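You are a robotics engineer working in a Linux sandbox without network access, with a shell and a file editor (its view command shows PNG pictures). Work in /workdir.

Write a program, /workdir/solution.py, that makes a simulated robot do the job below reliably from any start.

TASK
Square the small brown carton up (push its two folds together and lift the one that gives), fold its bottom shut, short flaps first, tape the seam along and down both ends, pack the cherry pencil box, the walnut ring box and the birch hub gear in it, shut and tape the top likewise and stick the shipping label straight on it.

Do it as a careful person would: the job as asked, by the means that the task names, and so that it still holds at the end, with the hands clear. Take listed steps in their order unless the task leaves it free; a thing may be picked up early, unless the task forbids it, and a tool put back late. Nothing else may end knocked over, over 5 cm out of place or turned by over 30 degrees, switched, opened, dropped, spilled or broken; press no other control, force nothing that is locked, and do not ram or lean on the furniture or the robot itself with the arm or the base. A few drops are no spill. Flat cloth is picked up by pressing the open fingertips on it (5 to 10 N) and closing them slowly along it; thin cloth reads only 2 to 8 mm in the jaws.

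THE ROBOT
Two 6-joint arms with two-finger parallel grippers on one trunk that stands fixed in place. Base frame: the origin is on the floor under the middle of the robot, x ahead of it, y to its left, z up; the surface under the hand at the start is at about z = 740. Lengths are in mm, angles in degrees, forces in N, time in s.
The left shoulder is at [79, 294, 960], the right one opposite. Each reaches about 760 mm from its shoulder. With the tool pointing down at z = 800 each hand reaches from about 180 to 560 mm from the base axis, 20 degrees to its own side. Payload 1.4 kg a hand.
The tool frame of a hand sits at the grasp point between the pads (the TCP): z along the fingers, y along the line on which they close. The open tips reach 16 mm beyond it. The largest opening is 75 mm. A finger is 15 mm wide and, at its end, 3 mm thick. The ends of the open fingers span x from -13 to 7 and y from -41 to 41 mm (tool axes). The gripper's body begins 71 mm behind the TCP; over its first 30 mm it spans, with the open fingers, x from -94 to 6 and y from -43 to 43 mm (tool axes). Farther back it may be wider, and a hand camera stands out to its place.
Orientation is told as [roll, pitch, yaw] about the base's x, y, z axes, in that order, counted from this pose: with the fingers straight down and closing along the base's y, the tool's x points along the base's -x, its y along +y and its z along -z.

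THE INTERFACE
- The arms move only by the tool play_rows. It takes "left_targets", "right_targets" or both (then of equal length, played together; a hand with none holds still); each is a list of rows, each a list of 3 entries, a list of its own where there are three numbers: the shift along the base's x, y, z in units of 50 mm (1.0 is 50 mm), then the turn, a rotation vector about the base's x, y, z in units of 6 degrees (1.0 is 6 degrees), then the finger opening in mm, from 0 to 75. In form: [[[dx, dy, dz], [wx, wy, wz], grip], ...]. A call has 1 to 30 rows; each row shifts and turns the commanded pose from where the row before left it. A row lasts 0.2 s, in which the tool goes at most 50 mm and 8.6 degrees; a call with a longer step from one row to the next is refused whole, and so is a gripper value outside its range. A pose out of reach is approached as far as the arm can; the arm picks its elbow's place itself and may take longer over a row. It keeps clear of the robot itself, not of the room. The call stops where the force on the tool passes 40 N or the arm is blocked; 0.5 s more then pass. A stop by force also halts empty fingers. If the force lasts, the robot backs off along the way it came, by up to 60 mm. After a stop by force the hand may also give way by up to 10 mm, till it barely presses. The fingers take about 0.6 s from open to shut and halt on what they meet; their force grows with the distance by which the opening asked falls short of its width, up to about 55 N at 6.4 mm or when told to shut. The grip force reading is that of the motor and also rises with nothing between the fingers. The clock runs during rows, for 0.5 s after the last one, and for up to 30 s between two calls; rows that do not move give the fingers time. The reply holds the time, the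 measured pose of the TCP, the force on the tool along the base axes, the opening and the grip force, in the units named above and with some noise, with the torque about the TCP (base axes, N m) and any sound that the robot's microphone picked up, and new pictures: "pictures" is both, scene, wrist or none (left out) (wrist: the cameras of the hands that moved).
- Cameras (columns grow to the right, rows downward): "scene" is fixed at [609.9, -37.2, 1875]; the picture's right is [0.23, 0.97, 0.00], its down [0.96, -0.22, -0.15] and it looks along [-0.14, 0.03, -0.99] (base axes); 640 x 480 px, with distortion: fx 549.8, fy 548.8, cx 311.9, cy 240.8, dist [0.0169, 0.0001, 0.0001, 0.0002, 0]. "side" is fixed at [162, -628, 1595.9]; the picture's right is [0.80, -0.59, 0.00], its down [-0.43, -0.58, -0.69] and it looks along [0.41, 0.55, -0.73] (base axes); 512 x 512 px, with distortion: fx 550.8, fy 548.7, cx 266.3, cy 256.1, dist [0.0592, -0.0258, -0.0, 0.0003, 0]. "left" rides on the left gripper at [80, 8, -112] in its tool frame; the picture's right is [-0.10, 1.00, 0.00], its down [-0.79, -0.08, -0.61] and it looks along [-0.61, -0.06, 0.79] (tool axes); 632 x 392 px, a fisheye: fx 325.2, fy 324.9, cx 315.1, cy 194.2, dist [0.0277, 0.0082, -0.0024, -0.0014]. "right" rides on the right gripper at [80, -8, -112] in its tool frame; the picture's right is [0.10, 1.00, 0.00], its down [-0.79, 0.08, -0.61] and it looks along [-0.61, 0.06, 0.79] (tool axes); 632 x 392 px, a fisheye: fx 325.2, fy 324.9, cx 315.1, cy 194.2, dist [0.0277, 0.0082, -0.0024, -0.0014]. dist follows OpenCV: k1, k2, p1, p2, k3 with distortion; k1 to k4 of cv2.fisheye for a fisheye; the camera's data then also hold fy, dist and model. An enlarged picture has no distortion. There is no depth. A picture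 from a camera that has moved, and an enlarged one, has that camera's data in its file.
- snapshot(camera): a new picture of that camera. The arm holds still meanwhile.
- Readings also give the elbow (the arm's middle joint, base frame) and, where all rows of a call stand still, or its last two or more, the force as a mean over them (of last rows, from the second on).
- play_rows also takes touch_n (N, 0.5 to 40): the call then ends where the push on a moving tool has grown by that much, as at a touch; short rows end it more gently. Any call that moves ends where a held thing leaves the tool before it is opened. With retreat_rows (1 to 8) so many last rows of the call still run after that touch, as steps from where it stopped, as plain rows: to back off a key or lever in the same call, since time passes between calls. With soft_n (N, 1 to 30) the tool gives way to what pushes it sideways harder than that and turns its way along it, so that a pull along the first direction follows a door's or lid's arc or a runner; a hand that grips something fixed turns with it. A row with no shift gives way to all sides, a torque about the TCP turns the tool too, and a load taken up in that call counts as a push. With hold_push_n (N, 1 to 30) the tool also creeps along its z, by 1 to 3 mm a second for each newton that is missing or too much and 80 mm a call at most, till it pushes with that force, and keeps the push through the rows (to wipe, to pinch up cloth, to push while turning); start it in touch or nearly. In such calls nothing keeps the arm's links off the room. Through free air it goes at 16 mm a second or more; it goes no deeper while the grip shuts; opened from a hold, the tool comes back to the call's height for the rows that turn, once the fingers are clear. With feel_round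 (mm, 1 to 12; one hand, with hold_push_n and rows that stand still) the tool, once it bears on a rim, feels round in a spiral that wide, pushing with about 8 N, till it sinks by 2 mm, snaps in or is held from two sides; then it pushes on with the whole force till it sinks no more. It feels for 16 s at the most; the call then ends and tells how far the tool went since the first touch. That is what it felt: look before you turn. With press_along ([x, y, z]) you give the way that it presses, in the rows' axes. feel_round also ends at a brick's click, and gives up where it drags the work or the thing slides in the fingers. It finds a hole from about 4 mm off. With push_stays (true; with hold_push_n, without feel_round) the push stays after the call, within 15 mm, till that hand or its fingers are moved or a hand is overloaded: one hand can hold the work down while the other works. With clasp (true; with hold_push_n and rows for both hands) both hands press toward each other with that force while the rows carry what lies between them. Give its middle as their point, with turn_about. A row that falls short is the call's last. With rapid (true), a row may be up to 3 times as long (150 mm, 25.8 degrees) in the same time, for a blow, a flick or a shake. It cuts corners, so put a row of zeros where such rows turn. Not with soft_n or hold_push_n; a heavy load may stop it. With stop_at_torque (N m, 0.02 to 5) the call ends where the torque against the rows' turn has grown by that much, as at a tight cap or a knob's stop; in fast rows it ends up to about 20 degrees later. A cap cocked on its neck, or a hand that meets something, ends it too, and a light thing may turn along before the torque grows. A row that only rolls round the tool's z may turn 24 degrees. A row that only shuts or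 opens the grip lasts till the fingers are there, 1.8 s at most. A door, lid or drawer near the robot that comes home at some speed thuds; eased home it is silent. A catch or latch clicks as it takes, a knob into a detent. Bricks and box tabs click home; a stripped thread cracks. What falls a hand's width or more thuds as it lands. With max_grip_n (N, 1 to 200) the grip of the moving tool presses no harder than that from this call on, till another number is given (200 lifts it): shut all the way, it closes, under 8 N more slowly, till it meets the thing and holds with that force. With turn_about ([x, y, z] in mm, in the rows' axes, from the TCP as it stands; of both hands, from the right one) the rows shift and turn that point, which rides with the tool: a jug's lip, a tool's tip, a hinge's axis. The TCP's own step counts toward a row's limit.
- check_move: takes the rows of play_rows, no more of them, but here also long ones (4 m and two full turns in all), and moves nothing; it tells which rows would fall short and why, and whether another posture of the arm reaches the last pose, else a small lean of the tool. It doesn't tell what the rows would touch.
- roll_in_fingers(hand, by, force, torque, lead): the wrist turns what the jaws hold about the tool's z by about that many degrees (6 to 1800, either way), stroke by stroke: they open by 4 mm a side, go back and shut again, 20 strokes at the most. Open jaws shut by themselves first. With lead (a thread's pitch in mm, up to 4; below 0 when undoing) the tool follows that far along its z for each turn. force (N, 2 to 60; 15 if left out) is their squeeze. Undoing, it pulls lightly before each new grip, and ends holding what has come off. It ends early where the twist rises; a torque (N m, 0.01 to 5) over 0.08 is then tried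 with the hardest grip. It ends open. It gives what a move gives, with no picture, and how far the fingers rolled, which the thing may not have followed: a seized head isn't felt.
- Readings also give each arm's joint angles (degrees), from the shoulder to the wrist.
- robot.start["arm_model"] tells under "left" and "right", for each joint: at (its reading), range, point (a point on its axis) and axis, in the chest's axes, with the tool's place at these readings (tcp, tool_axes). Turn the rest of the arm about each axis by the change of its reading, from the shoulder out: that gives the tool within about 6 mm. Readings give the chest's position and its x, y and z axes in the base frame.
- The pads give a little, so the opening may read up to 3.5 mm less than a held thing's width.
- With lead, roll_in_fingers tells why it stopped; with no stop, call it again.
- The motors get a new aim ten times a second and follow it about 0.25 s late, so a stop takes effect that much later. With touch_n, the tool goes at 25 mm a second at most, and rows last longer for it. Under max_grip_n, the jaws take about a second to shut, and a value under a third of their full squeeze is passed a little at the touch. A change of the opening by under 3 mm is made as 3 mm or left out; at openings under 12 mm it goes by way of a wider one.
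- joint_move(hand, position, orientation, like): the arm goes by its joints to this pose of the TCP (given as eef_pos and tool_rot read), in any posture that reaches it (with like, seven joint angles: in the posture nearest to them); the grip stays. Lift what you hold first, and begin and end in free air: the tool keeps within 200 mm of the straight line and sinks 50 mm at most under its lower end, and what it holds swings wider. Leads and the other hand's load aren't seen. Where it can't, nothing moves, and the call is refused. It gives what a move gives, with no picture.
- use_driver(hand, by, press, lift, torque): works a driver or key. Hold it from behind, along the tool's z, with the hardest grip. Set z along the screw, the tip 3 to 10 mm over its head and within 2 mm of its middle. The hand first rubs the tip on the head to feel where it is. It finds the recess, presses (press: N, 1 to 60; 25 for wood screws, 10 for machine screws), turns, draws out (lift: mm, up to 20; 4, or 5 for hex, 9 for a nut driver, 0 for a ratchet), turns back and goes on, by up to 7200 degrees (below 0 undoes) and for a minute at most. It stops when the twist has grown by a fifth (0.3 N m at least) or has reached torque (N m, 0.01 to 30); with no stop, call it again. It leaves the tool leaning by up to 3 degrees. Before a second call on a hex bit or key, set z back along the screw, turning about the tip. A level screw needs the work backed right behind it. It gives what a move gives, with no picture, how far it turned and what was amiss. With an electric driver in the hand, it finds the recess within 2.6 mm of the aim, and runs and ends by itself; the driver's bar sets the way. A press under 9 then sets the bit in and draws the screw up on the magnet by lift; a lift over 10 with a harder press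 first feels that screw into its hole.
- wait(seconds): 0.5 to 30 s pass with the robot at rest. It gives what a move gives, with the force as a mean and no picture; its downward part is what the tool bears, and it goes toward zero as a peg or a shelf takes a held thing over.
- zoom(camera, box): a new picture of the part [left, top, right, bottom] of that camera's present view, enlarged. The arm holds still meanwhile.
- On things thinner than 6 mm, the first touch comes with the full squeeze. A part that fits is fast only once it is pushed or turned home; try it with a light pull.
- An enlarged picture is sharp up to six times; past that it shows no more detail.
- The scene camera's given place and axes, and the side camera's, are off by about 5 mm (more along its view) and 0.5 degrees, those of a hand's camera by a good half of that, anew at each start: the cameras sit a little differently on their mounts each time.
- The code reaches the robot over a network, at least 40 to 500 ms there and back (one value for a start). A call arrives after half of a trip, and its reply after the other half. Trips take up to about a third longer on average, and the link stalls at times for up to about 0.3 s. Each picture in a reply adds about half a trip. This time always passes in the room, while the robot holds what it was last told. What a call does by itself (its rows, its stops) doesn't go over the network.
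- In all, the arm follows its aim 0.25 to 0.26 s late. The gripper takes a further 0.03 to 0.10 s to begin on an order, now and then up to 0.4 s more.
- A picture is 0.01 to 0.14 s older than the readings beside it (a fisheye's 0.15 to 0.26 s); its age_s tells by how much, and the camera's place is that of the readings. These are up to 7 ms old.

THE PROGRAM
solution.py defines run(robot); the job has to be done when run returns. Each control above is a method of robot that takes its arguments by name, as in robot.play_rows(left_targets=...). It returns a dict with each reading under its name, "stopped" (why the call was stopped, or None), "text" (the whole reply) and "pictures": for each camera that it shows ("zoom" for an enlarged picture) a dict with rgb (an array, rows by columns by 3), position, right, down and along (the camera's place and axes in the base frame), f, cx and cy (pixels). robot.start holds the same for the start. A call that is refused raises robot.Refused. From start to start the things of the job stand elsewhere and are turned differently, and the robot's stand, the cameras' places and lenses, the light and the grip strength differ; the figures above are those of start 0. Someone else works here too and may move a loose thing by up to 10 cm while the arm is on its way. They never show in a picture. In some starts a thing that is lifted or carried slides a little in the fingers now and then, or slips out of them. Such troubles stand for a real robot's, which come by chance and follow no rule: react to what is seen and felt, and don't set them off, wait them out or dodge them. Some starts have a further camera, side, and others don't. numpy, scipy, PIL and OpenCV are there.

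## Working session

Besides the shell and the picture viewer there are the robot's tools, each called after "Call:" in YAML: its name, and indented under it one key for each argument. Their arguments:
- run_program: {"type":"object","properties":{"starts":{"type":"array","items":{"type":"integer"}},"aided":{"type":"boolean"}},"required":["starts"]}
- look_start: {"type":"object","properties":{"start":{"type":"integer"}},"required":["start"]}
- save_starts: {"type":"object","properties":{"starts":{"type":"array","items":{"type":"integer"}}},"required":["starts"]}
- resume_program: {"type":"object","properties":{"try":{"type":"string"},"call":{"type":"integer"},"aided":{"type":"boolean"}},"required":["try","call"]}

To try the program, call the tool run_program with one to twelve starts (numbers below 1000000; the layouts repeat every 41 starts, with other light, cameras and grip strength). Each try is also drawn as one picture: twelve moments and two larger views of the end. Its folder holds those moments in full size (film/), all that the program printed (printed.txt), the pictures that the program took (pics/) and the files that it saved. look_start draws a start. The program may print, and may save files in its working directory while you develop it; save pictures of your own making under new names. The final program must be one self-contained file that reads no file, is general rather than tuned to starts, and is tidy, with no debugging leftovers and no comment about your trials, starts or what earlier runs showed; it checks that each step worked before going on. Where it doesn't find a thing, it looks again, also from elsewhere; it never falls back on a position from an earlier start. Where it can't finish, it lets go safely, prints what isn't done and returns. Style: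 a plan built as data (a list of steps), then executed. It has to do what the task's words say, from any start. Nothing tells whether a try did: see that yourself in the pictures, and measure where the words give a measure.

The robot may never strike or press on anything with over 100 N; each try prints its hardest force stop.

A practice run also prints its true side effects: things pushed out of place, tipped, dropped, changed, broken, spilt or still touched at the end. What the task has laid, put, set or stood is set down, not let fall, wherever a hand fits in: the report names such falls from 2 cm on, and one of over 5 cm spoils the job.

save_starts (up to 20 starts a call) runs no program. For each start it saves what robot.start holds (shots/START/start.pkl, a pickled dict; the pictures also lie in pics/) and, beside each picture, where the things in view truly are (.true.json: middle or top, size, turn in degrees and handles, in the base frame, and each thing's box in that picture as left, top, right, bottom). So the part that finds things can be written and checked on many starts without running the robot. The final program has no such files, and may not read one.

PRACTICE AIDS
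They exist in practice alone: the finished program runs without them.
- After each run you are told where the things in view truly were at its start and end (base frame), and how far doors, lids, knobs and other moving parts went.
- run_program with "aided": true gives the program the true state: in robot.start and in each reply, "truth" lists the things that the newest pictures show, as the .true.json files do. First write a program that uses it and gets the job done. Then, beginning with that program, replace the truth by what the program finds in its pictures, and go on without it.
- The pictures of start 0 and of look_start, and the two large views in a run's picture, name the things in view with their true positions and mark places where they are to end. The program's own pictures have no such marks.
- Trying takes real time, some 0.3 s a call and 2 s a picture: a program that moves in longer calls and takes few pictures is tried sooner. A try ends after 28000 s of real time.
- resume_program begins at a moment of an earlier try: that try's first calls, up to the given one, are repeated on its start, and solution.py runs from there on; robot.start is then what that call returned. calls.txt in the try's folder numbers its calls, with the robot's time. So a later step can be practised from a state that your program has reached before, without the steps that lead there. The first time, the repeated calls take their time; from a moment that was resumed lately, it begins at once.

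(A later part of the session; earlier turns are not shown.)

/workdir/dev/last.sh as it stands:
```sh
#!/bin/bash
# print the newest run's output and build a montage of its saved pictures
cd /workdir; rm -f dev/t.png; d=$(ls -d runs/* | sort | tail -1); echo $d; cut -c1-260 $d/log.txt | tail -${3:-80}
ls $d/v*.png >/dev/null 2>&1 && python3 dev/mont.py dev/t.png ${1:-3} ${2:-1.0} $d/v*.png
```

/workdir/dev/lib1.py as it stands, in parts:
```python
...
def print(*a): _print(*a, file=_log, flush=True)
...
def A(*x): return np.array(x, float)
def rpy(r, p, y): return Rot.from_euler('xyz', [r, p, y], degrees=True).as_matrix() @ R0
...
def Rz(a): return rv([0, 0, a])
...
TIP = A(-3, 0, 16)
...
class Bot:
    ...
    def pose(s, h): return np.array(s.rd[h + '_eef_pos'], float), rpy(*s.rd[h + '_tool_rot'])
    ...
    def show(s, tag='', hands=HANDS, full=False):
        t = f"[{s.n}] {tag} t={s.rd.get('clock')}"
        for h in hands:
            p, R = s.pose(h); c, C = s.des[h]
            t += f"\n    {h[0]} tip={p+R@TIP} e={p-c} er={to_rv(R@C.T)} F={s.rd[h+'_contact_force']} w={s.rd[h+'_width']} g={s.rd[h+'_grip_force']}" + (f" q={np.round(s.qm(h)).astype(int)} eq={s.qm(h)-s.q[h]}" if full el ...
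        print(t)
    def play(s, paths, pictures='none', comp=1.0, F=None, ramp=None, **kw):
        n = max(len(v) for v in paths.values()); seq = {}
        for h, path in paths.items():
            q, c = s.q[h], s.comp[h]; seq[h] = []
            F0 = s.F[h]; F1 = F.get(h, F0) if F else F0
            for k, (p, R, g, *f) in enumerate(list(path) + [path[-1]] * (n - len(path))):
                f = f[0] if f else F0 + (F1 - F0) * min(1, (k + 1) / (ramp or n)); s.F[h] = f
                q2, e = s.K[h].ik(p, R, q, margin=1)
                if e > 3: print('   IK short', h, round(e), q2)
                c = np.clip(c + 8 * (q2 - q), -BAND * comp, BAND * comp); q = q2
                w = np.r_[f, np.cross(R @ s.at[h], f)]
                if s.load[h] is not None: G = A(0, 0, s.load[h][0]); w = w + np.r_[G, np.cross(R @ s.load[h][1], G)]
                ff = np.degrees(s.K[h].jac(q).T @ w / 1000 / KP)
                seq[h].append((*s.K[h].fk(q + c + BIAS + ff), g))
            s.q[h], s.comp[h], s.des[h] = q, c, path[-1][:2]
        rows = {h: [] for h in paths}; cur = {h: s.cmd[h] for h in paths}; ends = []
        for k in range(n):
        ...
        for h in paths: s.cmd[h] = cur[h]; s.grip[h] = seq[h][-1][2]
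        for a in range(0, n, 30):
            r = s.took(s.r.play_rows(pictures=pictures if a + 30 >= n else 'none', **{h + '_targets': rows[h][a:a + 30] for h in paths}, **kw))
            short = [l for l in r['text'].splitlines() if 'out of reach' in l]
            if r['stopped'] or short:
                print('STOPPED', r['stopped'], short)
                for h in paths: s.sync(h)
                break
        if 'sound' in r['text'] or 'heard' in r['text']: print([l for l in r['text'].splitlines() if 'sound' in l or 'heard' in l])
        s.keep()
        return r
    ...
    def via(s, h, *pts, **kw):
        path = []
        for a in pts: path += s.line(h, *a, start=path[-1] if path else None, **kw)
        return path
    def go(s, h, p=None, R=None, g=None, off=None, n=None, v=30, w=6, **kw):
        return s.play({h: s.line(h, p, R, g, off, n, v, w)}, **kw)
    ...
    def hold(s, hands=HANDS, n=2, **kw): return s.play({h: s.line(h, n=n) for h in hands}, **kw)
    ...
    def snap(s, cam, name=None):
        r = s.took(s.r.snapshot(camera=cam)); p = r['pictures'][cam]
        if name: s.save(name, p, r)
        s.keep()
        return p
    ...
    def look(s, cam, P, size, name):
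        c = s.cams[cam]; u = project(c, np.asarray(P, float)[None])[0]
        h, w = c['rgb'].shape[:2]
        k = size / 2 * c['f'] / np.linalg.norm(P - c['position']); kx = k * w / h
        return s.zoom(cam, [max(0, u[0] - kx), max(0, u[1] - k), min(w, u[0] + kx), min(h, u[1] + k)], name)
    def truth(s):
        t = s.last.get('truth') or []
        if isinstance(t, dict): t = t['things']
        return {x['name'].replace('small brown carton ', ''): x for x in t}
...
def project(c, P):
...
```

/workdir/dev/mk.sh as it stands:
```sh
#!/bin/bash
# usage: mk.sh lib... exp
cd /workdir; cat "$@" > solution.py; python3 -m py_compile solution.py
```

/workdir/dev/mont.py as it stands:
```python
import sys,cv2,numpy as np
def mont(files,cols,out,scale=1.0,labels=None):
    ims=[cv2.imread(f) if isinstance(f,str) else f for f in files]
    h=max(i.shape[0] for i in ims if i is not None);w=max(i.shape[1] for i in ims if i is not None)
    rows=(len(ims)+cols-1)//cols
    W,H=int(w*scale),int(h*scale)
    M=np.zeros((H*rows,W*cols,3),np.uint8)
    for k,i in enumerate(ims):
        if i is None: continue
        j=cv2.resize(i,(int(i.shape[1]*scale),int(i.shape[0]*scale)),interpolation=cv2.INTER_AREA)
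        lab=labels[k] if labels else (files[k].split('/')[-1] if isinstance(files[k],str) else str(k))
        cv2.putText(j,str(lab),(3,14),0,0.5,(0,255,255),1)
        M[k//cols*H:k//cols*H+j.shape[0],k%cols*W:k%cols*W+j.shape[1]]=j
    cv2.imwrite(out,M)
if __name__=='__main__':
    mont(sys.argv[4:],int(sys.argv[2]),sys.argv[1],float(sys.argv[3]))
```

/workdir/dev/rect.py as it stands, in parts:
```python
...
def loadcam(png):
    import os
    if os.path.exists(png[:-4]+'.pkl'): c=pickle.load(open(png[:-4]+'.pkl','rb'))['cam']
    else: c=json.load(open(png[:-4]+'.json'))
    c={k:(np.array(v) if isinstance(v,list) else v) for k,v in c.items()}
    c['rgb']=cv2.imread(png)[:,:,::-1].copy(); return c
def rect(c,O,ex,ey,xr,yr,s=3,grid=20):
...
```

```bash
cd /workdir && dev/last.sh 3 0.7
```

```text
runs/020_start22
   IK short left 146 [  24.6   50.3  171.8  -87.    52.6 -101. ]
   IK short left 121 [  20.5   49.8  170.3  -87.    45.6 -104.2]
   IK short left 83 [  16.4   48.4  168.   -87.    38.6 -108.3]
   IK short left 34 [  12.2   45.7  165.6  -87.    31.9 -113.8]
   IK short left 16 [   8.4   41.5  163.8  -81.3   25.7 -117. ]
   IK short left 54 [   4.9   36.4  161.3  -63.6   20.4 -117. ]
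STOPPED None ["left hand out of reach, approached as far as the arm can: row 1 (row 1: the arm would meet the robot's body; short by 25.0 mm and 7.0 degrees)"]
    C [388.0, 133.0, 783.0] yaw -61.0 tilt 22 bbf=0 fbf=0 lbf=0 rbf=0 ftf=0 ltf=0 rtf=0 bw=178 lw=2 rw=2
   IK short left 54 [   4.9   36.4  161.3  -63.6   20.4 -117. ]
   IK short left 14 [   8.6   41.8  163.9  -82.1   26.  -117. ]
   IK short left 40 [  12.7   46.1  165.9  -87.    32.6 -113.1]
   IK short left 90 [  17.    48.7  168.4  -87.    39.8 -107.5]
   IK short left 128 [  21.5   50.   170.7  -87.    47.2 -103.4]
   IK short left 150 [  25.7   50.3  172.   -87.    54.6 -100.3]
   IK short left 159 [ 29.7  50.2 171.9 -87.   61.8 -97.7]
   IK short left 155 [ 33.3  49.8 170.5 -87.   68.6 -95.6]
   IK short left 143 [ 36.4  49.4 168.1 -87.   75.  -93.8]
   IK short left 126 [ 39.   48.9 165.2 -87.   80.9 -92.3]
   IK short left 107 [ 41.1  48.5 162.2 -87.   86.4 -90.9]
   IK short left 88 [ 42.8  48.  159.2 -87.   91.5 -89.6]
   IK short left 72 [ 43.4  47.7 156.7 -87.   94.5 -88.9]
STOPPED None ['left hand out of reach, approached as far as the arm can: row 2 (row 2: joint 6 at its end (1 is at the shoulder); short by 5.0 mm and 1.0 degrees)']
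[42] flap 95 t=64.1
    l tip=[344.3 117.2 808.3] e=[0. 0. 0.] er=[0. 0. 0.] F=[-1.1, 0.1, 2.1] w=0.0 g=40.4
    C [402.0, 145.0, 784.0] yaw -65.0 tilt 23 bbf=0 fbf=0 lbf=0 rbf=0 ftf=0 ltf=0 rtf=0 bw=178 lw=2 rw=2
   IK short left 72 [ 43.4  47.7 156.7 -87.   94.5 -88.9]
   IK short left 88 [ 42.8  48.  159.2 -87.   91.5 -89.6]
   IK short left 107 [ 41.1  48.5 162.2 -87.   86.4 -90.9]
   IK short left 126 [ 39.   48.9 165.2 -87.   80.9 -92.3]
   IK short left 143 [ 36.4  49.4 168.1 -87.   75.  -93.8]
   IK short left 155 [ 33.3  49.8 170.5 -87.   68.6 -95.6]
   IK short left 159 [ 29.7  50.2 171.9 -87.   61.8 -97.7]
   IK short left 150 [  25.7   50.3  172.   -87.    54.6 -100.3]
   IK short left 128 [  21.5   50.   170.7  -87.    47.2 -103.4]
   IK short left 90 [  17.    48.7  168.4  -87.    39.7 -107.5]
   IK short left 40 [  12.7   46.1  165.9  -87.    32.6 -113.1]
   IK short left 14 [   8.6   41.8  163.9  -82.1   26.  -117. ]
   IK short left 54 [   4.9   36.4  161.3  -63.6   20.4 -117. ]
STOPPED None ['left hand out of reach, approached as far as the arm can: row 2 (row 2: joint 4 at its end (1 is at the shoulder); short by 5.0 mm and 3.0 degrees)']
    C [403.0, 143.0, 782.0] yaw -65.0 tilt 22 bbf=0 fbf=0 lbf=0 rbf=0 ftf=0 ltf=0 rtf=0 bw=178 lw=2 rw=2
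   IK short left 54 [   4.9   36.4  161.3  -63.6   20.4 -117. ]
   IK short left 14 [   8.5   41.7  163.9  -81.9   25.9 -117. ]
   IK short left 39 [  12.6   46.   165.8  -87.    32.4 -113.2]
   IK short left 89 [  16.9   48.6  168.3  -87.    39.5 -107.7]
   IK short left 126 [  21.2   49.9  170.6  -87.    46.8 -103.6]
   IK short left 149 [  25.5   50.3  172.   -87.    54.1 -100.5]
   IK short left 158 [ 29.4  50.2 172.  -87.   61.2 -97.9]
   IK short left 156 [ 33.   49.8 170.6 -87.   68.  -95.8]
   IK short left 145 [ 36.1  49.4 168.4 -87.   74.3 -94. ]
   IK short left 128 [ 38.7  49.  165.5 -87.   80.2 -92.5]
   IK short left 110 [ 40.8  48.5 162.6 -87.   85.7 -91.1]
   IK short left 91 [ 42.6  48.1 159.6 -87.   90.7 -89.8]
   IK short left 74 [ 43.4  47.7 157.  -87.   94.2 -88.9]
   IK short left 61 [ 43.4  47.5 154.9 -87.   96.1 -88.5]
   IK short left 49 [ 43.3  47.3 153.1 -87.   97.9 -88. ]
   IK short left 40 [ 43.   47.2 151.5 -87.   99.5 -87.6]
   IK short left 32 [ 42.7  47.1 150.2 -87.  101.1 -87.2]
STOPPED None ["left hand out of reach, approached as far as the arm can: row 5 (row 5: the arm would meet the robot's body; short by 10.0 mm and 3.0 degrees)"]
[46] flap 125 t=68.2
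    l tip=[330.4 121.4 768.8] e=[0. 0. 0.] er=[0. 0. 0.] F=[1.4, 1.7, 3.8] w=0.0 g=41.1
    C [417.0, 163.0, 742.0] yaw -70.0 tilt 0 bbf=0 fbf=0 lbf=0 rbf=0 ftf=0 ltf=0 rtf=-0 bw=176 lw=4 rw=4
   IK short left 32 [ 42.7  47.1 150.2 -87.  101.1 -87.2]
   IK short left 40 [ 43.   47.2 151.5 -87.   99.5 -87.6]
   IK short left 49 [ 43.3  47.3 153.1 -87.   97.9 -88. ]
   IK short left 61 [ 43.4  47.5 154.9 -87.   96.1 -88.5]
   IK short left 74 [ 43.4  47.7 157.  -87.   94.2 -88.9]
   IK short left 91 [ 42.6  48.1 159.6 -87.   90.7 -89.8]
   IK short left 110 [ 40.8  48.5 162.6 -87.   85.7 -91.1]
   IK short left 128 [ 38.7  49.  165.5 -87.   80.2 -92.5]
   IK short left 145 [ 36.1  49.4 168.4 -87.   74.3 -94. ]
   IK short left 156 [ 33.   49.8 170.6 -87.   68.  -95.8]
   IK short left 158 [ 29.4  50.2 172.  -87.   61.2 -97.9]
   IK short left 149 [  25.5   50.3  172.   -87.    54.1 -100.5]
   IK short left 126 [  21.2   49.9  170.6  -87.    46.8 -103.6]
   IK short left 89 [  16.9   48.6  168.3  -87.    39.5 -107.7]
   IK short left 39 [  12.6   46.   165.8  -87.    32.4 -113.2]
   IK short left 14 [   8.5   41.7  163.9  -81.9   25.9 -117. ]
   IK short left 54 [   4.9   36.4  161.3  -63.6   20.4 -117. ]
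STOPPED None ["left hand out of reach, approached as far as the arm can: row 1 (row 1: the arm would meet the robot's body; short by 25.0 mm and 8.0 degrees)"]
    C [417.0, 163.0, 742.0] yaw -70.0 tilt 0 bbf=0 fbf=0 lbf=0 rbf=0 ftf=0 ltf=0 rtf=-0 bw=176 lw=4 rw=4
```

View /workdir/dev/t.png

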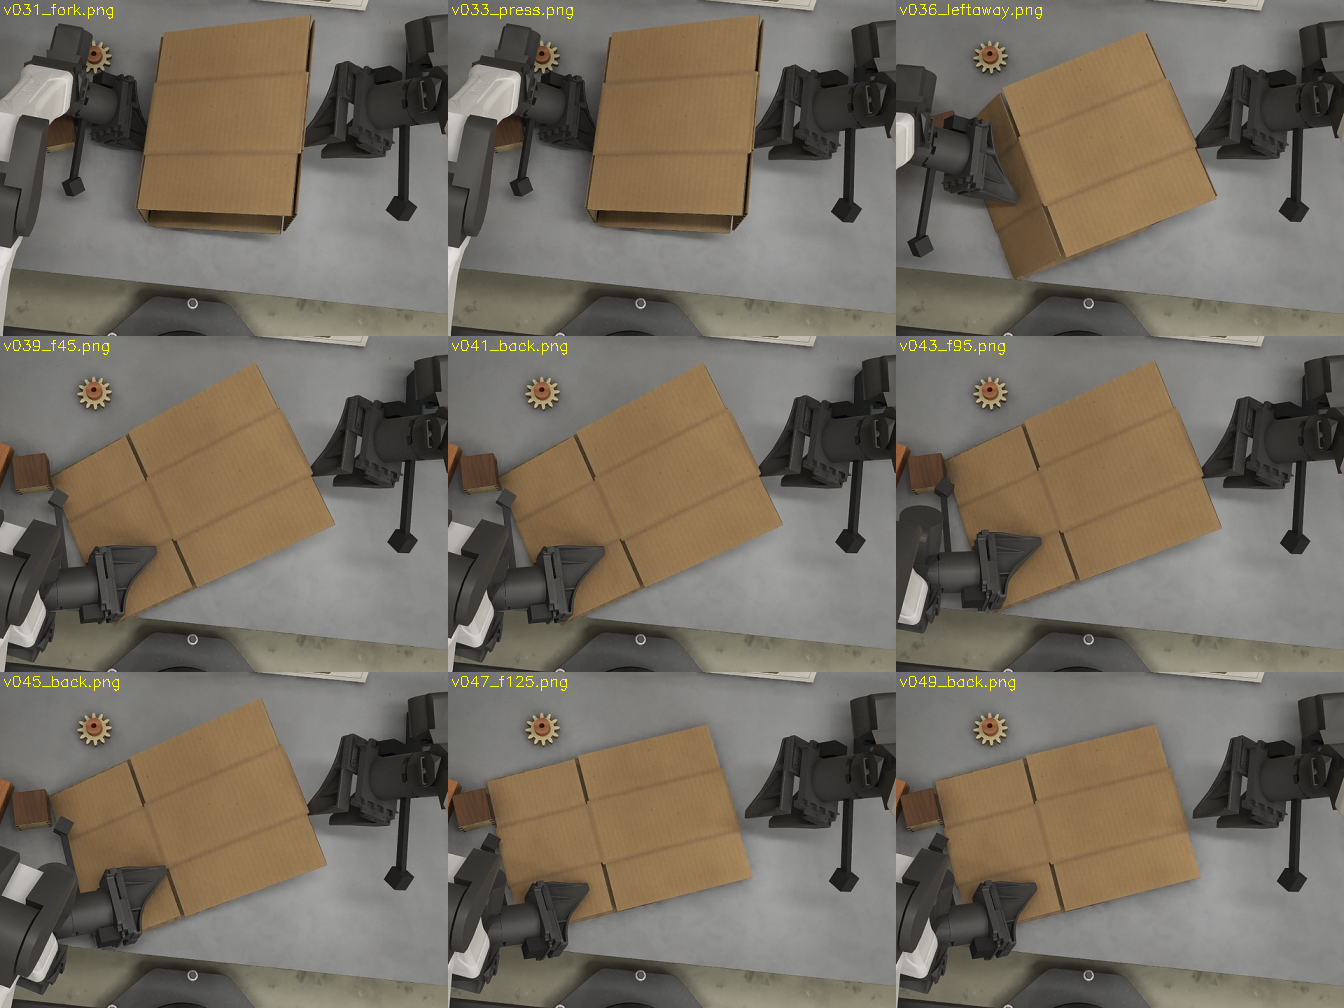

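```bash
cd /workdir
cat dev/rect.py; ls shots/22/pics; python3 - <<'EOF'
import sys; sys.path.insert(0,'/workdir/dev')
from rect import *
import glob,cv2,numpy as np
ims=[]
for n in ('scene','side'):
    c=loadcam(glob.glob(f'/workdir/shots/22/pics/*{n}.png')[0])
    ims.append(rect(c,np.array([0,0,785.]),np.array([0,-1.,0]),np.array([1.,0,0]),(150,700),(150,750),1.3,50))
cv2.imwrite('/workdir/dev/t.png',np.hstack(ims))
EOF
```

```text
import sys; sys.path.insert(0,'/workdir/dev')
from L import *
def loadcam(png):
    import os
    if os.path.exists(png[:-4]+'.pkl'): c=pickle.load(open(png[:-4]+'.pkl','rb'))['cam']
    else: c=json.load(open(png[:-4]+'.json'))
    c={k:(np.array(v) if isinstance(v,list) else v) for k,v in c.items()}
    c['rgb']=cv2.imread(png)[:,:,::-1].copy(); return c
def rect(c,O,ex,ey,xr,yr,s=3,grid=20):
    xs=np.arange(xr[0],xr[1],1/s); ys=np.arange(yr[1],yr[0],-1/s)
    P=O+xs[None,:,None]*ex+ys[:,None,None]*ey
    u=project(c,P).astype(np.float32)
    im=cv2.remap(c['rgb'],u[...,0],u[...,1],cv2.INTER_CUBIC)[:,:,::-1].copy()
    if grid:
        o=im.copy()
        for x in range(int(np.ceil(xr[0]/grid))*grid,int(xr[1]),grid):
            cv2.line(o,(int((x-xr[0])*s),0),(int((x-xr[0])*s),im.shape[0]),(255,255,0),1); cv2.putText(im,str(x),(int((x-xr[0])*s)+2,12),0,0.35,(0,255,255),1)
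        for y in range(int(np.ceil(yr[0]/grid))*grid,int(yr[1]),grid):
            cv2.line(o,(0,int((yr[1]-y)*s)),(im.shape[1],int((yr[1]-y)*s)),(255,255,0),1); cv2.putText(im,str(y),(2,int((yr[1]-y)*s)-2),0,0.35,(0,255,255),1)
        im=cv2.addWeighted(im,0.75,o,0.25,0)
    return im
000_left.json
000_left.png
000_left.true.json
000_right.json
000_right.png
000_right.true.json
000_scene.json
000_scene.png
000_scene.true.json
000_side.json
000_side.png
000_side.true.json
```

View /workdir/dev/t.png

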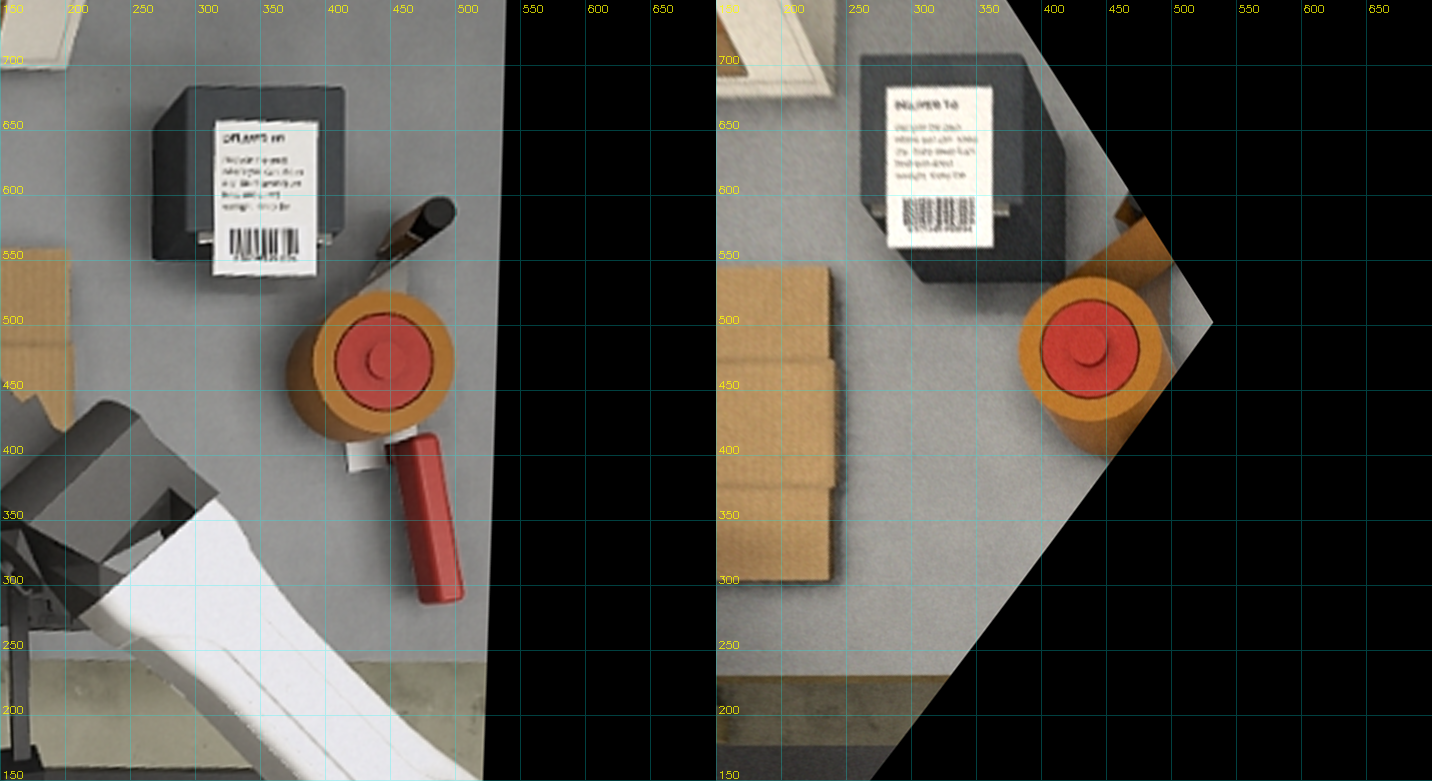

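```bash
cd /workdir && python3 - <<'EOF'
s=open('/workdir/dev/lib1.py').read()
s=s.replace("if e > 3: print('   IK short', h, round(e), q2)","if e > 6: print('   IK short', h, round(e), q2); raise SystemExit")
s=s.replace("if 'sound' in r['text'] or 'heard' in r['text']: print([l for l in r['text'].splitlines() if 'sound' in l or 'heard' in l])",
"""x = [l for l in r['text'].splitlines() if not l.startswith(('clock', 'left_', 'right_', 'chest')) and 'joints allow' not in l and 'out of reach' not in l]
        if x: print('   >>', x)""")
open('/workdir/dev/lib1.py','w').write(s); open('/workdir/dev/L.py','w').write(s)
EOF
cat > dev/e.py <<'EOF'
def run(robot):
    b = Bot(robot); Z=A(0,0,1); O=0*Z
    G=A(436.4,-448,740); yaw=8.5
    def g(x,y,z): return G+Rz(yaw)@A(x,y,z)
    R=rpy(0,-35,yaw)
    b.play({'right': b.via('right', (g(-60,-17.5,160),R,60), (g(-60,-17.5,70),), off=TIP)}); b.show('over',['right'],True)
    b.snap('right','over')
    b.go('right', g(-60,-17.5,8), off=TIP, v=15); b.show('down',['right'])
    b.go('right', g=0, n=4); b.show('grip',['right'])
    b.snap('right','grip')
    b.go('right', g(-60,-17.5,108), off=TIP, v=15); b.hold(['right'],3); b.show('up',['right'],True); print(b.rd['right_moment'])
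    b.snap('right','up'); b.look('scene', g(0,0,130), 350, 'up'); print(b.truth().keys()); print([v for k,v in b.truth().items() if 'tape' in k])
    b.look('side', g(80,0,130), 250, 'up')
EOF
dev/mk.sh dev/lib1.py dev/e.py
```

```text
(no output)
```

Call:
run_program:
  starts: [22]
  aided: true

```text
start 22: the program ran to its end; ended at 14 s after 10 calls; force stops 0; side effects: order gun is still touched; picture: runs/021_start22/film.png
truly, at the start (base frame, mm): small brown carton middle [445.0, 52.0, 742.0], turned -90.0 degrees; cherry pencil box middle [417.0, 385.0, 757.0], turned -13.0 degrees; small brown carton inside top [400.0, 52.0, 818.0], turned -90.0 degrees; walnut ring box middle [461.0, 268.0, 760.0], turned 17.0 degrees; birch hub gear middle [591.0, 228.0, 754.0], turned -50.0 degrees; shipping label middle [590.0, -333.0, 815.0], turned -90.0 degrees; small brown carton back bottom flap middle [356.0, -98.0, 751.0], turned to 0.0 degrees (shut 90.0, open 0.0); small brown carton right bottom flap middle [360.0, -133.0, 744.0], turned to -0.0 degrees (shut 90.0, open 0.0); small brown carton front bottom flap middle [356.0, 52.0, 742.0], turned to 0.0 degrees (shut 90.0, open 0.0); small brown carton back wall middle [445.0, -98.0, 751.0], turned to 178.0 degrees (shut 90.0, open 0.0); small brown carton left bottom flap middle [360.0, 87.0, 748.0], turned to 0.0 degrees (shut 90.0, open 0.0); small brown carton right wall middle [445.0, -133.0, 744.0], turned to 2.0 degrees (shut 90.0, open 0.0); small brown carton left wall middle [445.0, 87.0, 748.0], turned to 2.0 degrees (shut 90.0, open 0.0); small brown carton back top flap middle [534.0, -98.0, 751.0], turned to 0.0 degrees (shut 90.0, open 0.0); small brown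 carton right top flap middle [530.0, -133.0, 744.0], turned to -0.0 degrees (shut 90.0, open 0.0); small brown carton front top flap middle [534.0, 52.0, 742.0], turned to 0.0 degrees (shut 90.0, open 0.0)
truly, at the end (base frame, mm): small brown carton middle [445.0, 52.0, 742.0], turned -90.0 degrees; cherry pencil box middle [417.0, 385.0, 757.0], turned -13.0 degrees; small brown carton inside top [400.0, 52.0, 818.0], turned -90.0 degrees; walnut ring box middle [461.0, 268.0, 760.0], turned 17.0 degrees; birch hub gear middle [591.0, 228.0, 754.0], turned -50.0 degrees; shipping label middle [590.0, -333.0, 815.0], turned -90.0 degrees; red tape gun middle [427.0, -444.0, 852.0], turned 6.0 degrees; label feeder middle [616.0, -333.0, 777.0], turned -90.0 degrees; walnut divider middle [445.0, -795.0, 786.0], turned 0.0 degrees; small brown carton right bottom flap middle [360.0, -133.0, 744.0], turned to -0.0 degrees (shut 90.0, open 0.0); divider stand middle [445.0, -795.0, 749.0], turned -90.0 degrees; small brown carton right wall middle [445.0, -133.0, 744.0], turned to 2.0 degrees (shut 90.0, open 0.0); small brown carton back bottom flap middle [356.0, -98.0, 751.0], turned to 0.0 degrees (shut 90.0, open 0.0); small brown carton right top flap middle [530.0, -133.0, 744.0], turned to -0.0 degrees (shut 90.0, open 0.0); small brown carton back wall middle [445.0, -98.0, 751.0], turned to 178.0 degrees (shut 90.0, open 0.0); small brown carton back top flap middle [534.0, -98.0, 751.0], turned to 0.0 degrees (shut 90.0, open 0.0)
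truly, parts that move: small brown carton back bottom flap turns from 90 (shut) to 0 (open) degrees: 0 at the start, 0 to 0 on the way, 0 at the end; small brown carton right bottom flap turns from 90 (shut) to 0 (open) degrees: -0 at the start, -0 to -0 on the way, -0 at the end; small brown carton front bottom flap turns from 90 (shut) to 0 (open) degrees: 0 at the start, 0 to 0 on the way, 0 at the end; small brown carton back wall turns from 90 (shut) to 0 (open) degrees: 178 at the start, 178 to 178 on the way, 178 at the end; small brown carton left bottom flap turns from 90 (shut) to 0 (open) degrees: 0 at the start, 0 to 0 on the way, 0 at the end; small brown carton right wall turns from 90 (shut) to 0 (open) degrees: 2 at the start, 2 to 2 on the way, 2 at the end; small brown carton left wall turns from 90 (shut) to 0 (open) degrees: 2 at the start, 2 to 2 on the way, 2 at the end; small brown carton back top flap turns from 90 (shut) to 0 (open) degrees: 0 at the start, 0 to 0 on the way, 0 at the end
```

```bash
cd /workdir && dev/last.sh 3 0.9
```

```text
runs/021_start22
[1] over t=4.3
    r tip=[ 371.4 -469.6  802.4] e=[-7.8  4.3 -7.2] er=[ 1.6  2.1 -0.3] F=[0.0, 0.6, 2.4] w=75.0 g=0.1 q=[-37  16 130  11  66 -39] eq=[-0.2  0.9 -0.1  1.9  0.   0. ]
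[3] down t=6.4
    r tip=[ 374.7 -473.4  747. ] e=[-4.7  0.7 -0.8] er=[ 0.8  1.  -0.2] F=[-3.1, 0.4, 8.5] w=74.7 g=0.1
[4] grip t=8.7
    r tip=[ 379.  -475.5  746.9] e=[-0.6 -1.4 -1.1] er=[ 0.  -0.1  0.4] F=[-0.2, 0.1, 5.2] w=21.7 g=53.0
[7] up t=12.7
    r tip=[ 364.3 -469.1  833.7] e=[-14.5   4.8 -13.6] er=[ 1.6  4.2 -0.3] F=[0.7, 0.3, -6.5] w=21.7 g=53.0 q=[-37  11 126  21  67 -40] eq=[-0.3  1.5  0.1  2.9  1.  -0.6]
[-0.13, 0.3, 0.02]
dict_keys(['small brown carton', 'cherry pencil box', 'inside', 'walnut ring box', 'birch hub gear', 'shipping label', 'red tape gun', 'label feeder', 'walnut divider', 'right bottom flap', 'divider stand', 'right wall', 'back bottom flap', 'right top flap', '
[{'name': 'red tape gun', 'centre': [427.0, -444.0, 852.0], 'size': [307.0, 125.0, 58.0], 'yaw': 6.0, 'tilt': 7, 'foot_top_z': [806.0, 897.0], 'handles': [[336.0, -471.0, 857.0]]}]
```

View /workdir/dev/t.png

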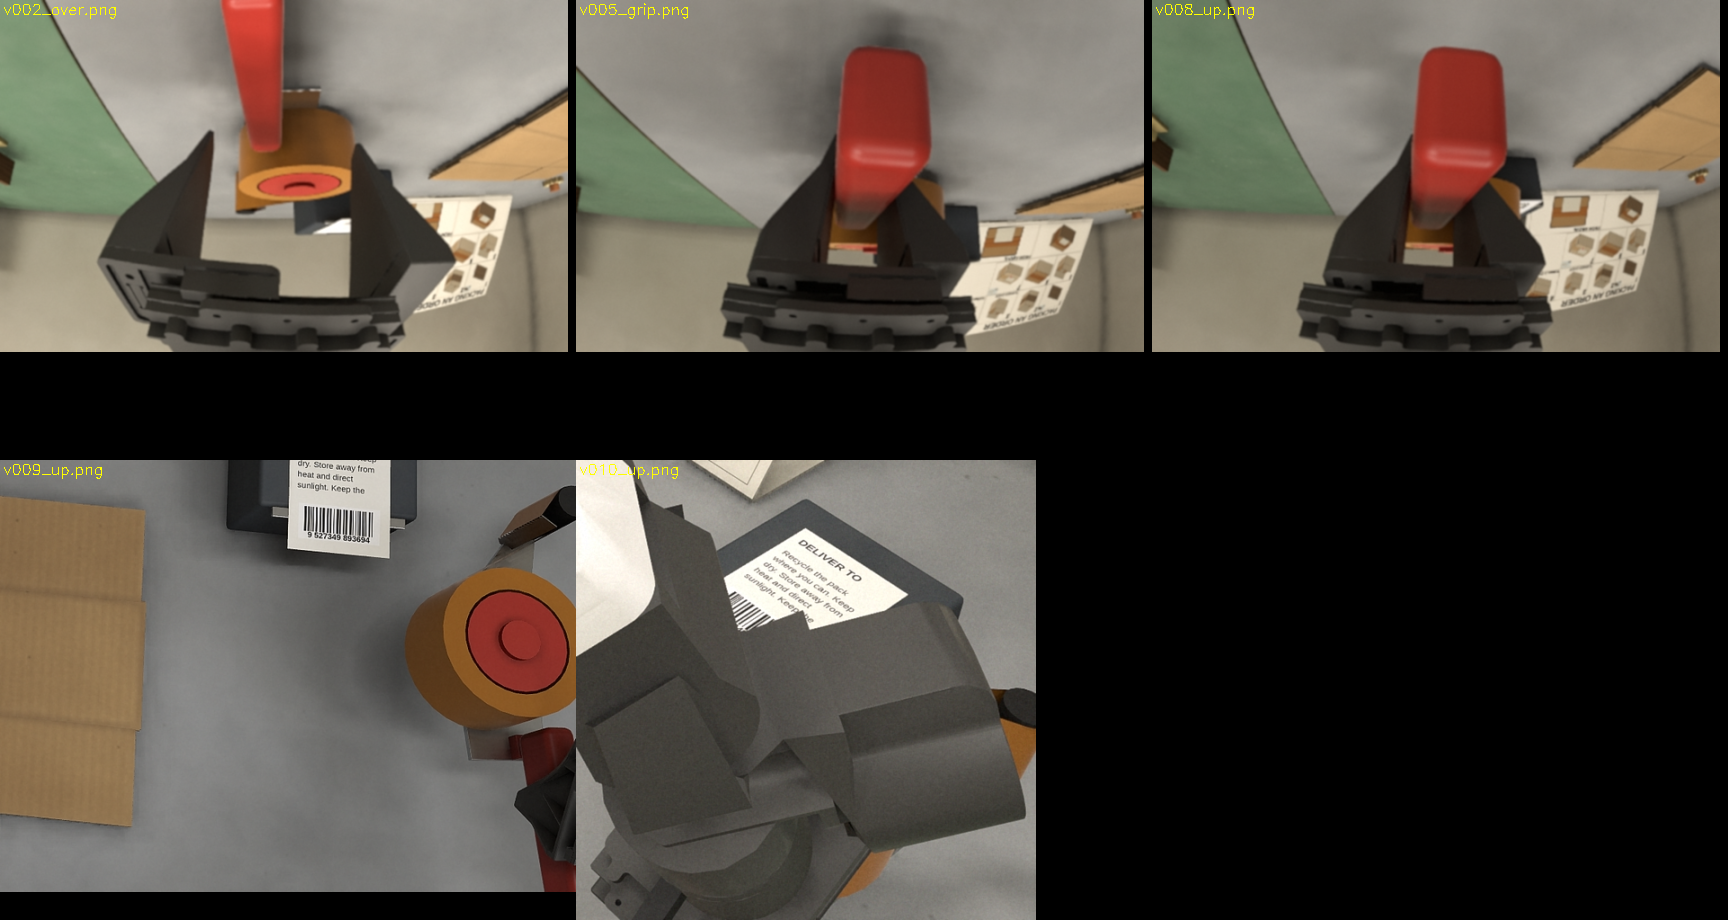

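```bash
cd /workdir && cat > dev/e.py <<'EOF'
def run(robot):
    b = Bot(robot,('021_start22',7)); Z=A(0,0,1); O=0*Z; h='right'
    Rg=rpy(0,-35,0); off=TIP+Rg.T@A(201.5,-33,23); b.at[h]=off; b.load[h]=(3.3,TIP+Rg.T@A(85,17,23))
    def RR(y): return rpy(0,-38,y)
    def see(n,P=(550,-350,780)):
        b.look('scene', A(*P), 200, n); p,R=b.pose(h); print('   roller',p+R@off,[(v['centre'],v['yaw'],v['tilt']) for k,v in b.truth().items() if 'tape' in k or 'feeder' in k]); print('   ',list(b.truth())[6:])
    b.play({h: b.via(h, (A(540,-470,880),RR(15)), (A(505,-300,880),RR(20)), (A(505,-300,778),), off=off)}); b.hold([h],2); b.show('pre',[h]); see('pre')
    b.go(h, A(550,-300,778), off=off, v=8); b.show('touch',[h]); 
    b.hold([h],4,F={h:A(4,0,0)}); b.show('press',[h]); see('press')
    b.go(h, A(550,-340,778), off=off, v=6); b.show('roll',[h]); see('roll')
    b.go(h, A(550,-385,778), off=off, v=6); b.show('roll',[h]); see('roll')
    b.look('side', A(550,-350,780), 200, 's')
EOF
dev/mk.sh dev/lib1.py dev/e.py
```

```text
(no output)
```

Call:
resume_program:
  try: "021_start22"
  call: 7
  aided: true

```text
start 22: the program ran to its end; ended at 27 s after 11 calls; force stops 1, the hardest at 44 N; side effects: order gun is still touched; picture: runs/022_start22/film.png
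truly, at the start (base frame, mm): small brown carton middle [445.0, 52.0, 742.0], turned -90.0 degrees; cherry pencil box middle [417.0, 385.0, 757.0], turned -13.0 degrees; small brown carton inside top [400.0, 52.0, 818.0], turned -90.0 degrees; walnut ring box middle [461.0, 268.0, 760.0], turned 17.0 degrees; birch hub gear middle [591.0, 228.0, 754.0], turned -50.0 degrees; shipping label middle [590.0, -333.0, 815.0], turned -90.0 degrees; small brown carton back bottom flap middle [356.0, -98.0, 751.0], turned to 0.0 degrees (shut 90.0, open 0.0); small brown carton right bottom flap middle [360.0, -133.0, 744.0], turned to -0.0 degrees (shut 90.0, open 0.0); small brown carton front bottom flap middle [356.0, 52.0, 742.0], turned to 0.0 degrees (shut 90.0, open 0.0); small brown carton back wall middle [445.0, -98.0, 751.0], turned to 178.0 degrees (shut 90.0, open 0.0); small brown carton left bottom flap middle [360.0, 87.0, 748.0], turned to 0.0 degrees (shut 90.0, open 0.0); small brown carton right wall middle [445.0, -133.0, 744.0], turned to 2.0 degrees (shut 90.0, open 0.0); small brown carton left wall middle [445.0, 87.0, 748.0], turned to 2.0 degrees (shut 90.0, open 0.0); small brown carton back top flap middle [534.0, -98.0, 751.0], turned to 0.0 degrees (shut 90.0, open 0.0); small brown carton right top flap middle [530.0, -133.0, 744.0], turned to -0.0 degrees (shut 90.0, open 0.0); small brown carton front top flap middle [534.0, 52.0, 742.0], turned to 0.0 degrees (shut 90.0, open 0.0)
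truly, at the end (base frame, mm): small brown carton middle [445.0, 52.0, 742.0], turned -90.0 degrees; cherry pencil box middle [417.0, 385.0, 757.0], turned -13.0 degrees; small brown carton inside top [400.0, 52.0, 818.0], turned -90.0 degrees; walnut ring box middle [461.0, 268.0, 760.0], turned 17.0 degrees; birch hub gear middle [591.0, 228.0, 754.0], turned -50.0 degrees; shipping label middle [590.0, -333.0, 815.0], turned -90.0 degrees; red tape gun middle [404.0, -370.0, 797.0], turned 11.0 degrees; small brown carton right bottom flap middle [360.0, -133.0, 744.0], turned to -0.0 degrees (shut 90.0, open 0.0); label feeder middle [616.0, -333.0, 777.0], turned -90.0 degrees; small brown carton right wall middle [445.0, -133.0, 744.0], turned to 2.0 degrees (shut 90.0, open 0.0); small brown carton back bottom flap middle [356.0, -98.0, 751.0], turned to 0.0 degrees (shut 90.0, open 0.0); small brown carton back wall middle [445.0, -98.0, 751.0], turned to 178.0 degrees (shut 90.0, open 0.0); small brown carton right top flap middle [530.0, -133.0, 744.0], turned to -0.0 degrees (shut 90.0, open 0.0); small brown carton back top flap middle [534.0, -98.0, 751.0], turned to 0.0 degrees (shut 90.0, open 0.0); walnut divider middle [445.0, -795.0, 786.0], turned 0.0 degrees; divider stand middle [445.0, -795.0, 749.0], turned -90.0 degrees
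truly, parts that move: small brown carton back bottom flap turns from 90 (shut) to 0 (open) degrees: 0 at the start, 0 to 0 on the way, 0 at the end; small brown carton right bottom flap turns from 90 (shut) to 0 (open) degrees: -0 at the start, -0 to -0 on the way, -0 at the end; small brown carton front bottom flap turns from 90 (shut) to 0 (open) degrees: 0 at the start, 0 to 0 on the way, 0 at the end; small brown carton back wall turns from 90 (shut) to 0 (open) degrees: 178 at the start, 178 to 178 on the way, 178 at the end; small brown carton left bottom flap turns from 90 (shut) to 0 (open) degrees: 0 at the start, 0 to 0 on the way, 0 at the end; small brown carton right wall turns from 90 (shut) to 0 (open) degrees: 2 at the start, 2 to 2 on the way, 2 at the end; small brown carton left wall turns from 90 (shut) to 0 (open) degrees: 2 at the start, 2 to 2 on the way, 2 at the end; small brown carton back top flap turns from 90 (shut) to 0 (open) degrees: 0 at the start, 0 to 0 on the way, 0 at the end
```

```bash
cd /workdir && dev/last.sh 3 0.9
```

```text
runs/022_start22
STOPPED None ["right hand out of reach, approached as far as the arm can: row 10 (row 10: the arm would meet the robot's body; short by 24.0 mm and 0.0 degrees)"]
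[9] pre t=16.6
    r tip=[ 315.1 -341.1  819.5] e=[16.7 -5.1  6.8] er=[-1.3 -4.2 -0. ] F=[-1.9, -0.8, -1.6] w=21.7 g=52.9
   roller [ 513.5 -304.   858. ] [([368.0, -305.0, 845.0], 18.0, 4), ([616.0, -333.0, 777.0], -90.0, 0)]
    ['red tape gun', 'right bottom flap', 'back bottom flap', 'right wall', 'back wall', 'right top flap', 'label feeder', 'back top flap', 'front bottom flap', 'left bottom flap']
STOPPED stopped in row 8 (right hand): the force on the tool passed its limit at 44 N (the readings are from after the stop) (hand on the robot's body); the commanded pose is now the measured one []
   >> ['stops so far: 1, the hardest at 44 N', "stopped in row 8 (right hand): the force on the tool passed its limit at 44 N (the readings are from after the stop) (hand on the robot's body); the commanded pose is now the measured one"]
[11] touch t=19.2
    r tip=[ 314.  -360.2  775.2] e=[0. 0. 0.] er=[0. 0. 0.] F=[3.4, -0.5, -5.1] w=21.7 g=52.6
   >> ['stops so far: 1, the hardest at 44 N']
[12] press t=20.8
    r tip=[ 322.  -362.3  780.9] e=[ 7.6 -2.   5.4] er=[-0.8 -1.8  0.2] F=[0.2, -0.5, -7.3] w=21.7 g=53.4
   roller [ 526.8 -345.1  782.6] [([382.0, -331.0, 795.0], 11.0, 6), ([616.0, -333.0, 777.0], -90.0, 0)]
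    ['red tape gun', 'right bottom flap', 'right wall', 'back bottom flap', 'back wall', 'label feeder', 'right top flap', 'back top flap', 'front bottom flap']
   >> ['stops so far: 1, the hardest at 44 N']
[14] roll t=23.1
    r tip=[ 345.2 -361.   787.3] e=[-0.1 -4.4  5. ] er=[-1.5 -0.4  0.1] F=[-7.5, 0.4, -2.7] w=21.7 g=53.4
   roller [ 550.  -344.3  784. ] [([404.0, -329.0, 797.0], 11.0, 10), ([616.0, -333.0, 777.0], -90.0, 0)]
    ['red tape gun', 'right bottom flap', 'right wall', 'back bottom flap', 'label feeder', 'back wall', 'right top flap', 'back top flap', 'front bottom flap', 'walnut divider']
   >> ['stops so far: 1, the hardest at 44 N']
[16] roll t=25.9
    r tip=[ 343.6 -403.   786.3] e=[-1.7 -1.5  4. ] er=[-1.  -0.4 -0.2] F=[-6.6, 3.7, -3.8] w=21.7 g=52.9
   roller [ 548.5 -387.7  783. ] [([404.0, -370.0, 797.0], 11.0, 9), ([616.0, -333.0, 777.0], -90.0, 0)]
    ['red tape gun', 'right bottom flap', 'label feeder', 'right wall', 'back bottom flap', 'back wall', 'right top flap', 'back top flap', 'walnut divider', 'divider stand']
```

View /workdir/dev/t.png

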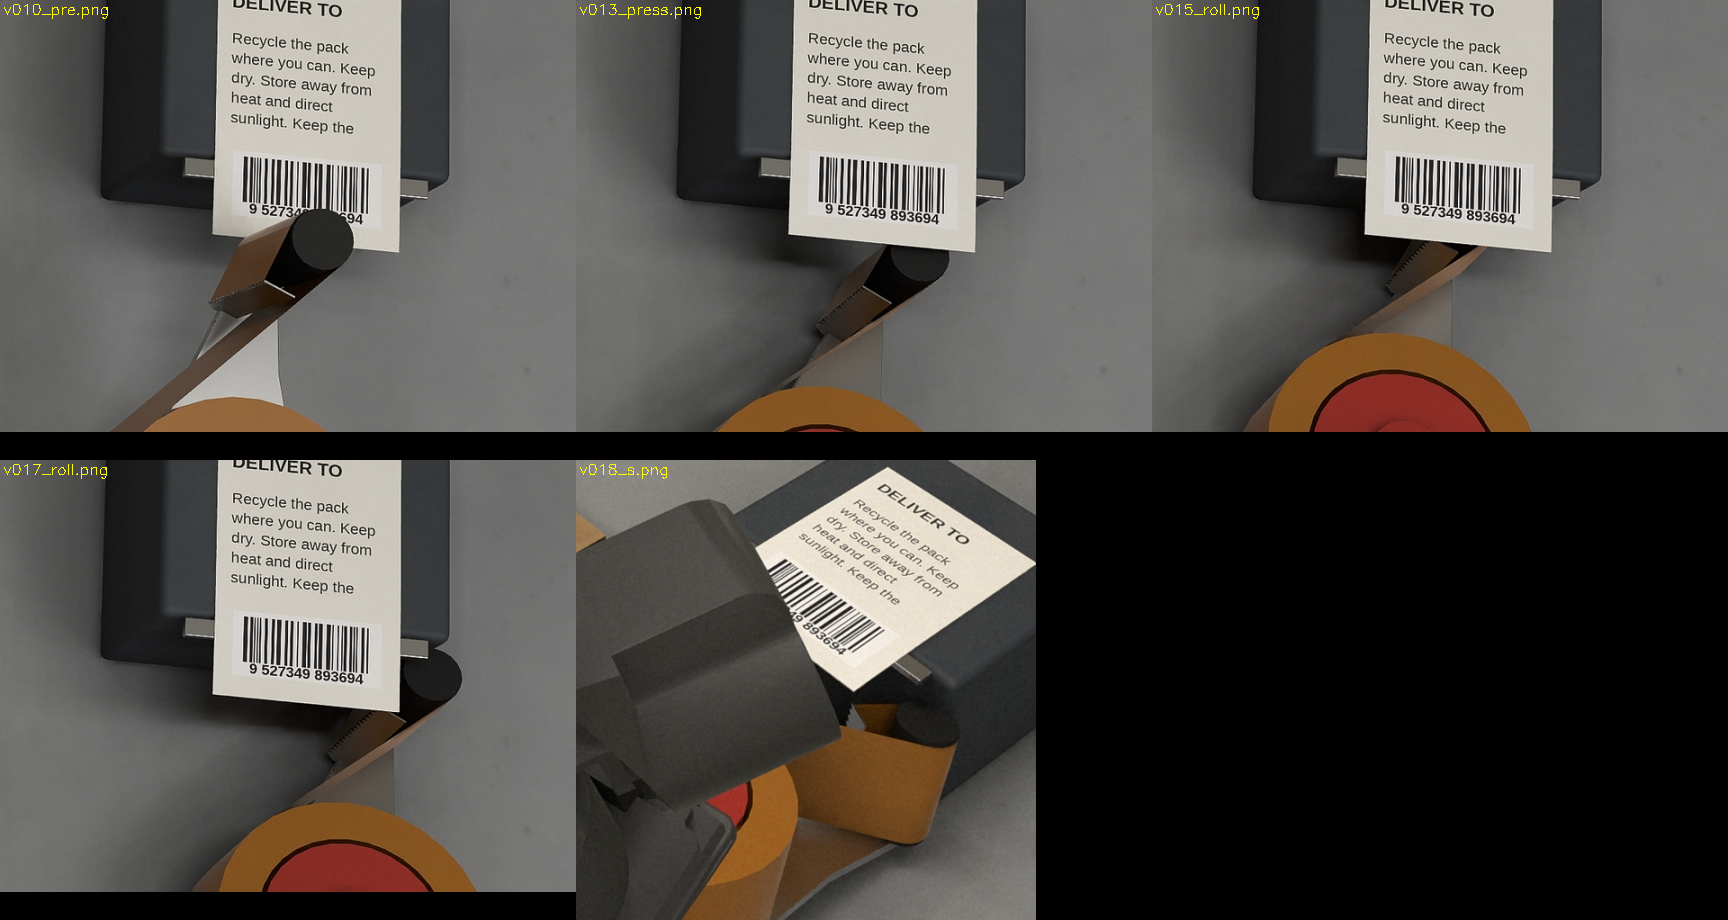

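```bash
cd /workdir
python3 - <<'EOF'
import sys; sys.path.insert(0,'/workdir/dev')
from rect import *
import glob,cv2,numpy as np
out=[]
for s in range(40):
    c=loadcam(f'/workdir/shots/{s}/pics/000_scene.png'); u=project(c,np.array([[0,0,900.],[0,400,850],[0,-400,850]]))
    ok=((u>0)&(u<[640,480])).all(1)
    if ok.all(): out.append(s); print(s,c['position'],c['along'].round(2))
ims=[]
for s in out[:4]:
    c=loadcam(f'/workdir/shots/{s}/pics/000_scene.png')
    ims.append(rect(c,np.array([0,0,850.]),np.array([0,-1.,0]),np.array([1.,0,0]),(-480,480),(-200,300),0.9,50))
cv2.imwrite('/workdir/dev/t.png',np.vstack([np.hstack(ims[:2]),np.hstack(ims[2:4])]))
EOF
```

```text
1 [ 107.6   24.  1865.6] [ 0.2 -0.1 -1. ]
3 [-142.8   69.7 2138.6] [ 0.4 -0.  -0.9]
4 [ 407.5    0.6 1866.9] [-0.  -0.1 -1. ]
23 [ 484.7    3.9 1835.9] [-0.1  0.  -1. ]
28 [ 164.9  -56.7 1858.1] [ 0.2 -0.  -1. ]
29 [ 655.8  108.1 1737.3] [-0.3 -0.1 -0.9]
31 [ 209.3  369.4 1758.1] [ 0.1 -0.3 -0.9]
38 [ 162.9  -65.2 1853.5] [ 0.2 -0.  -1. ]
```

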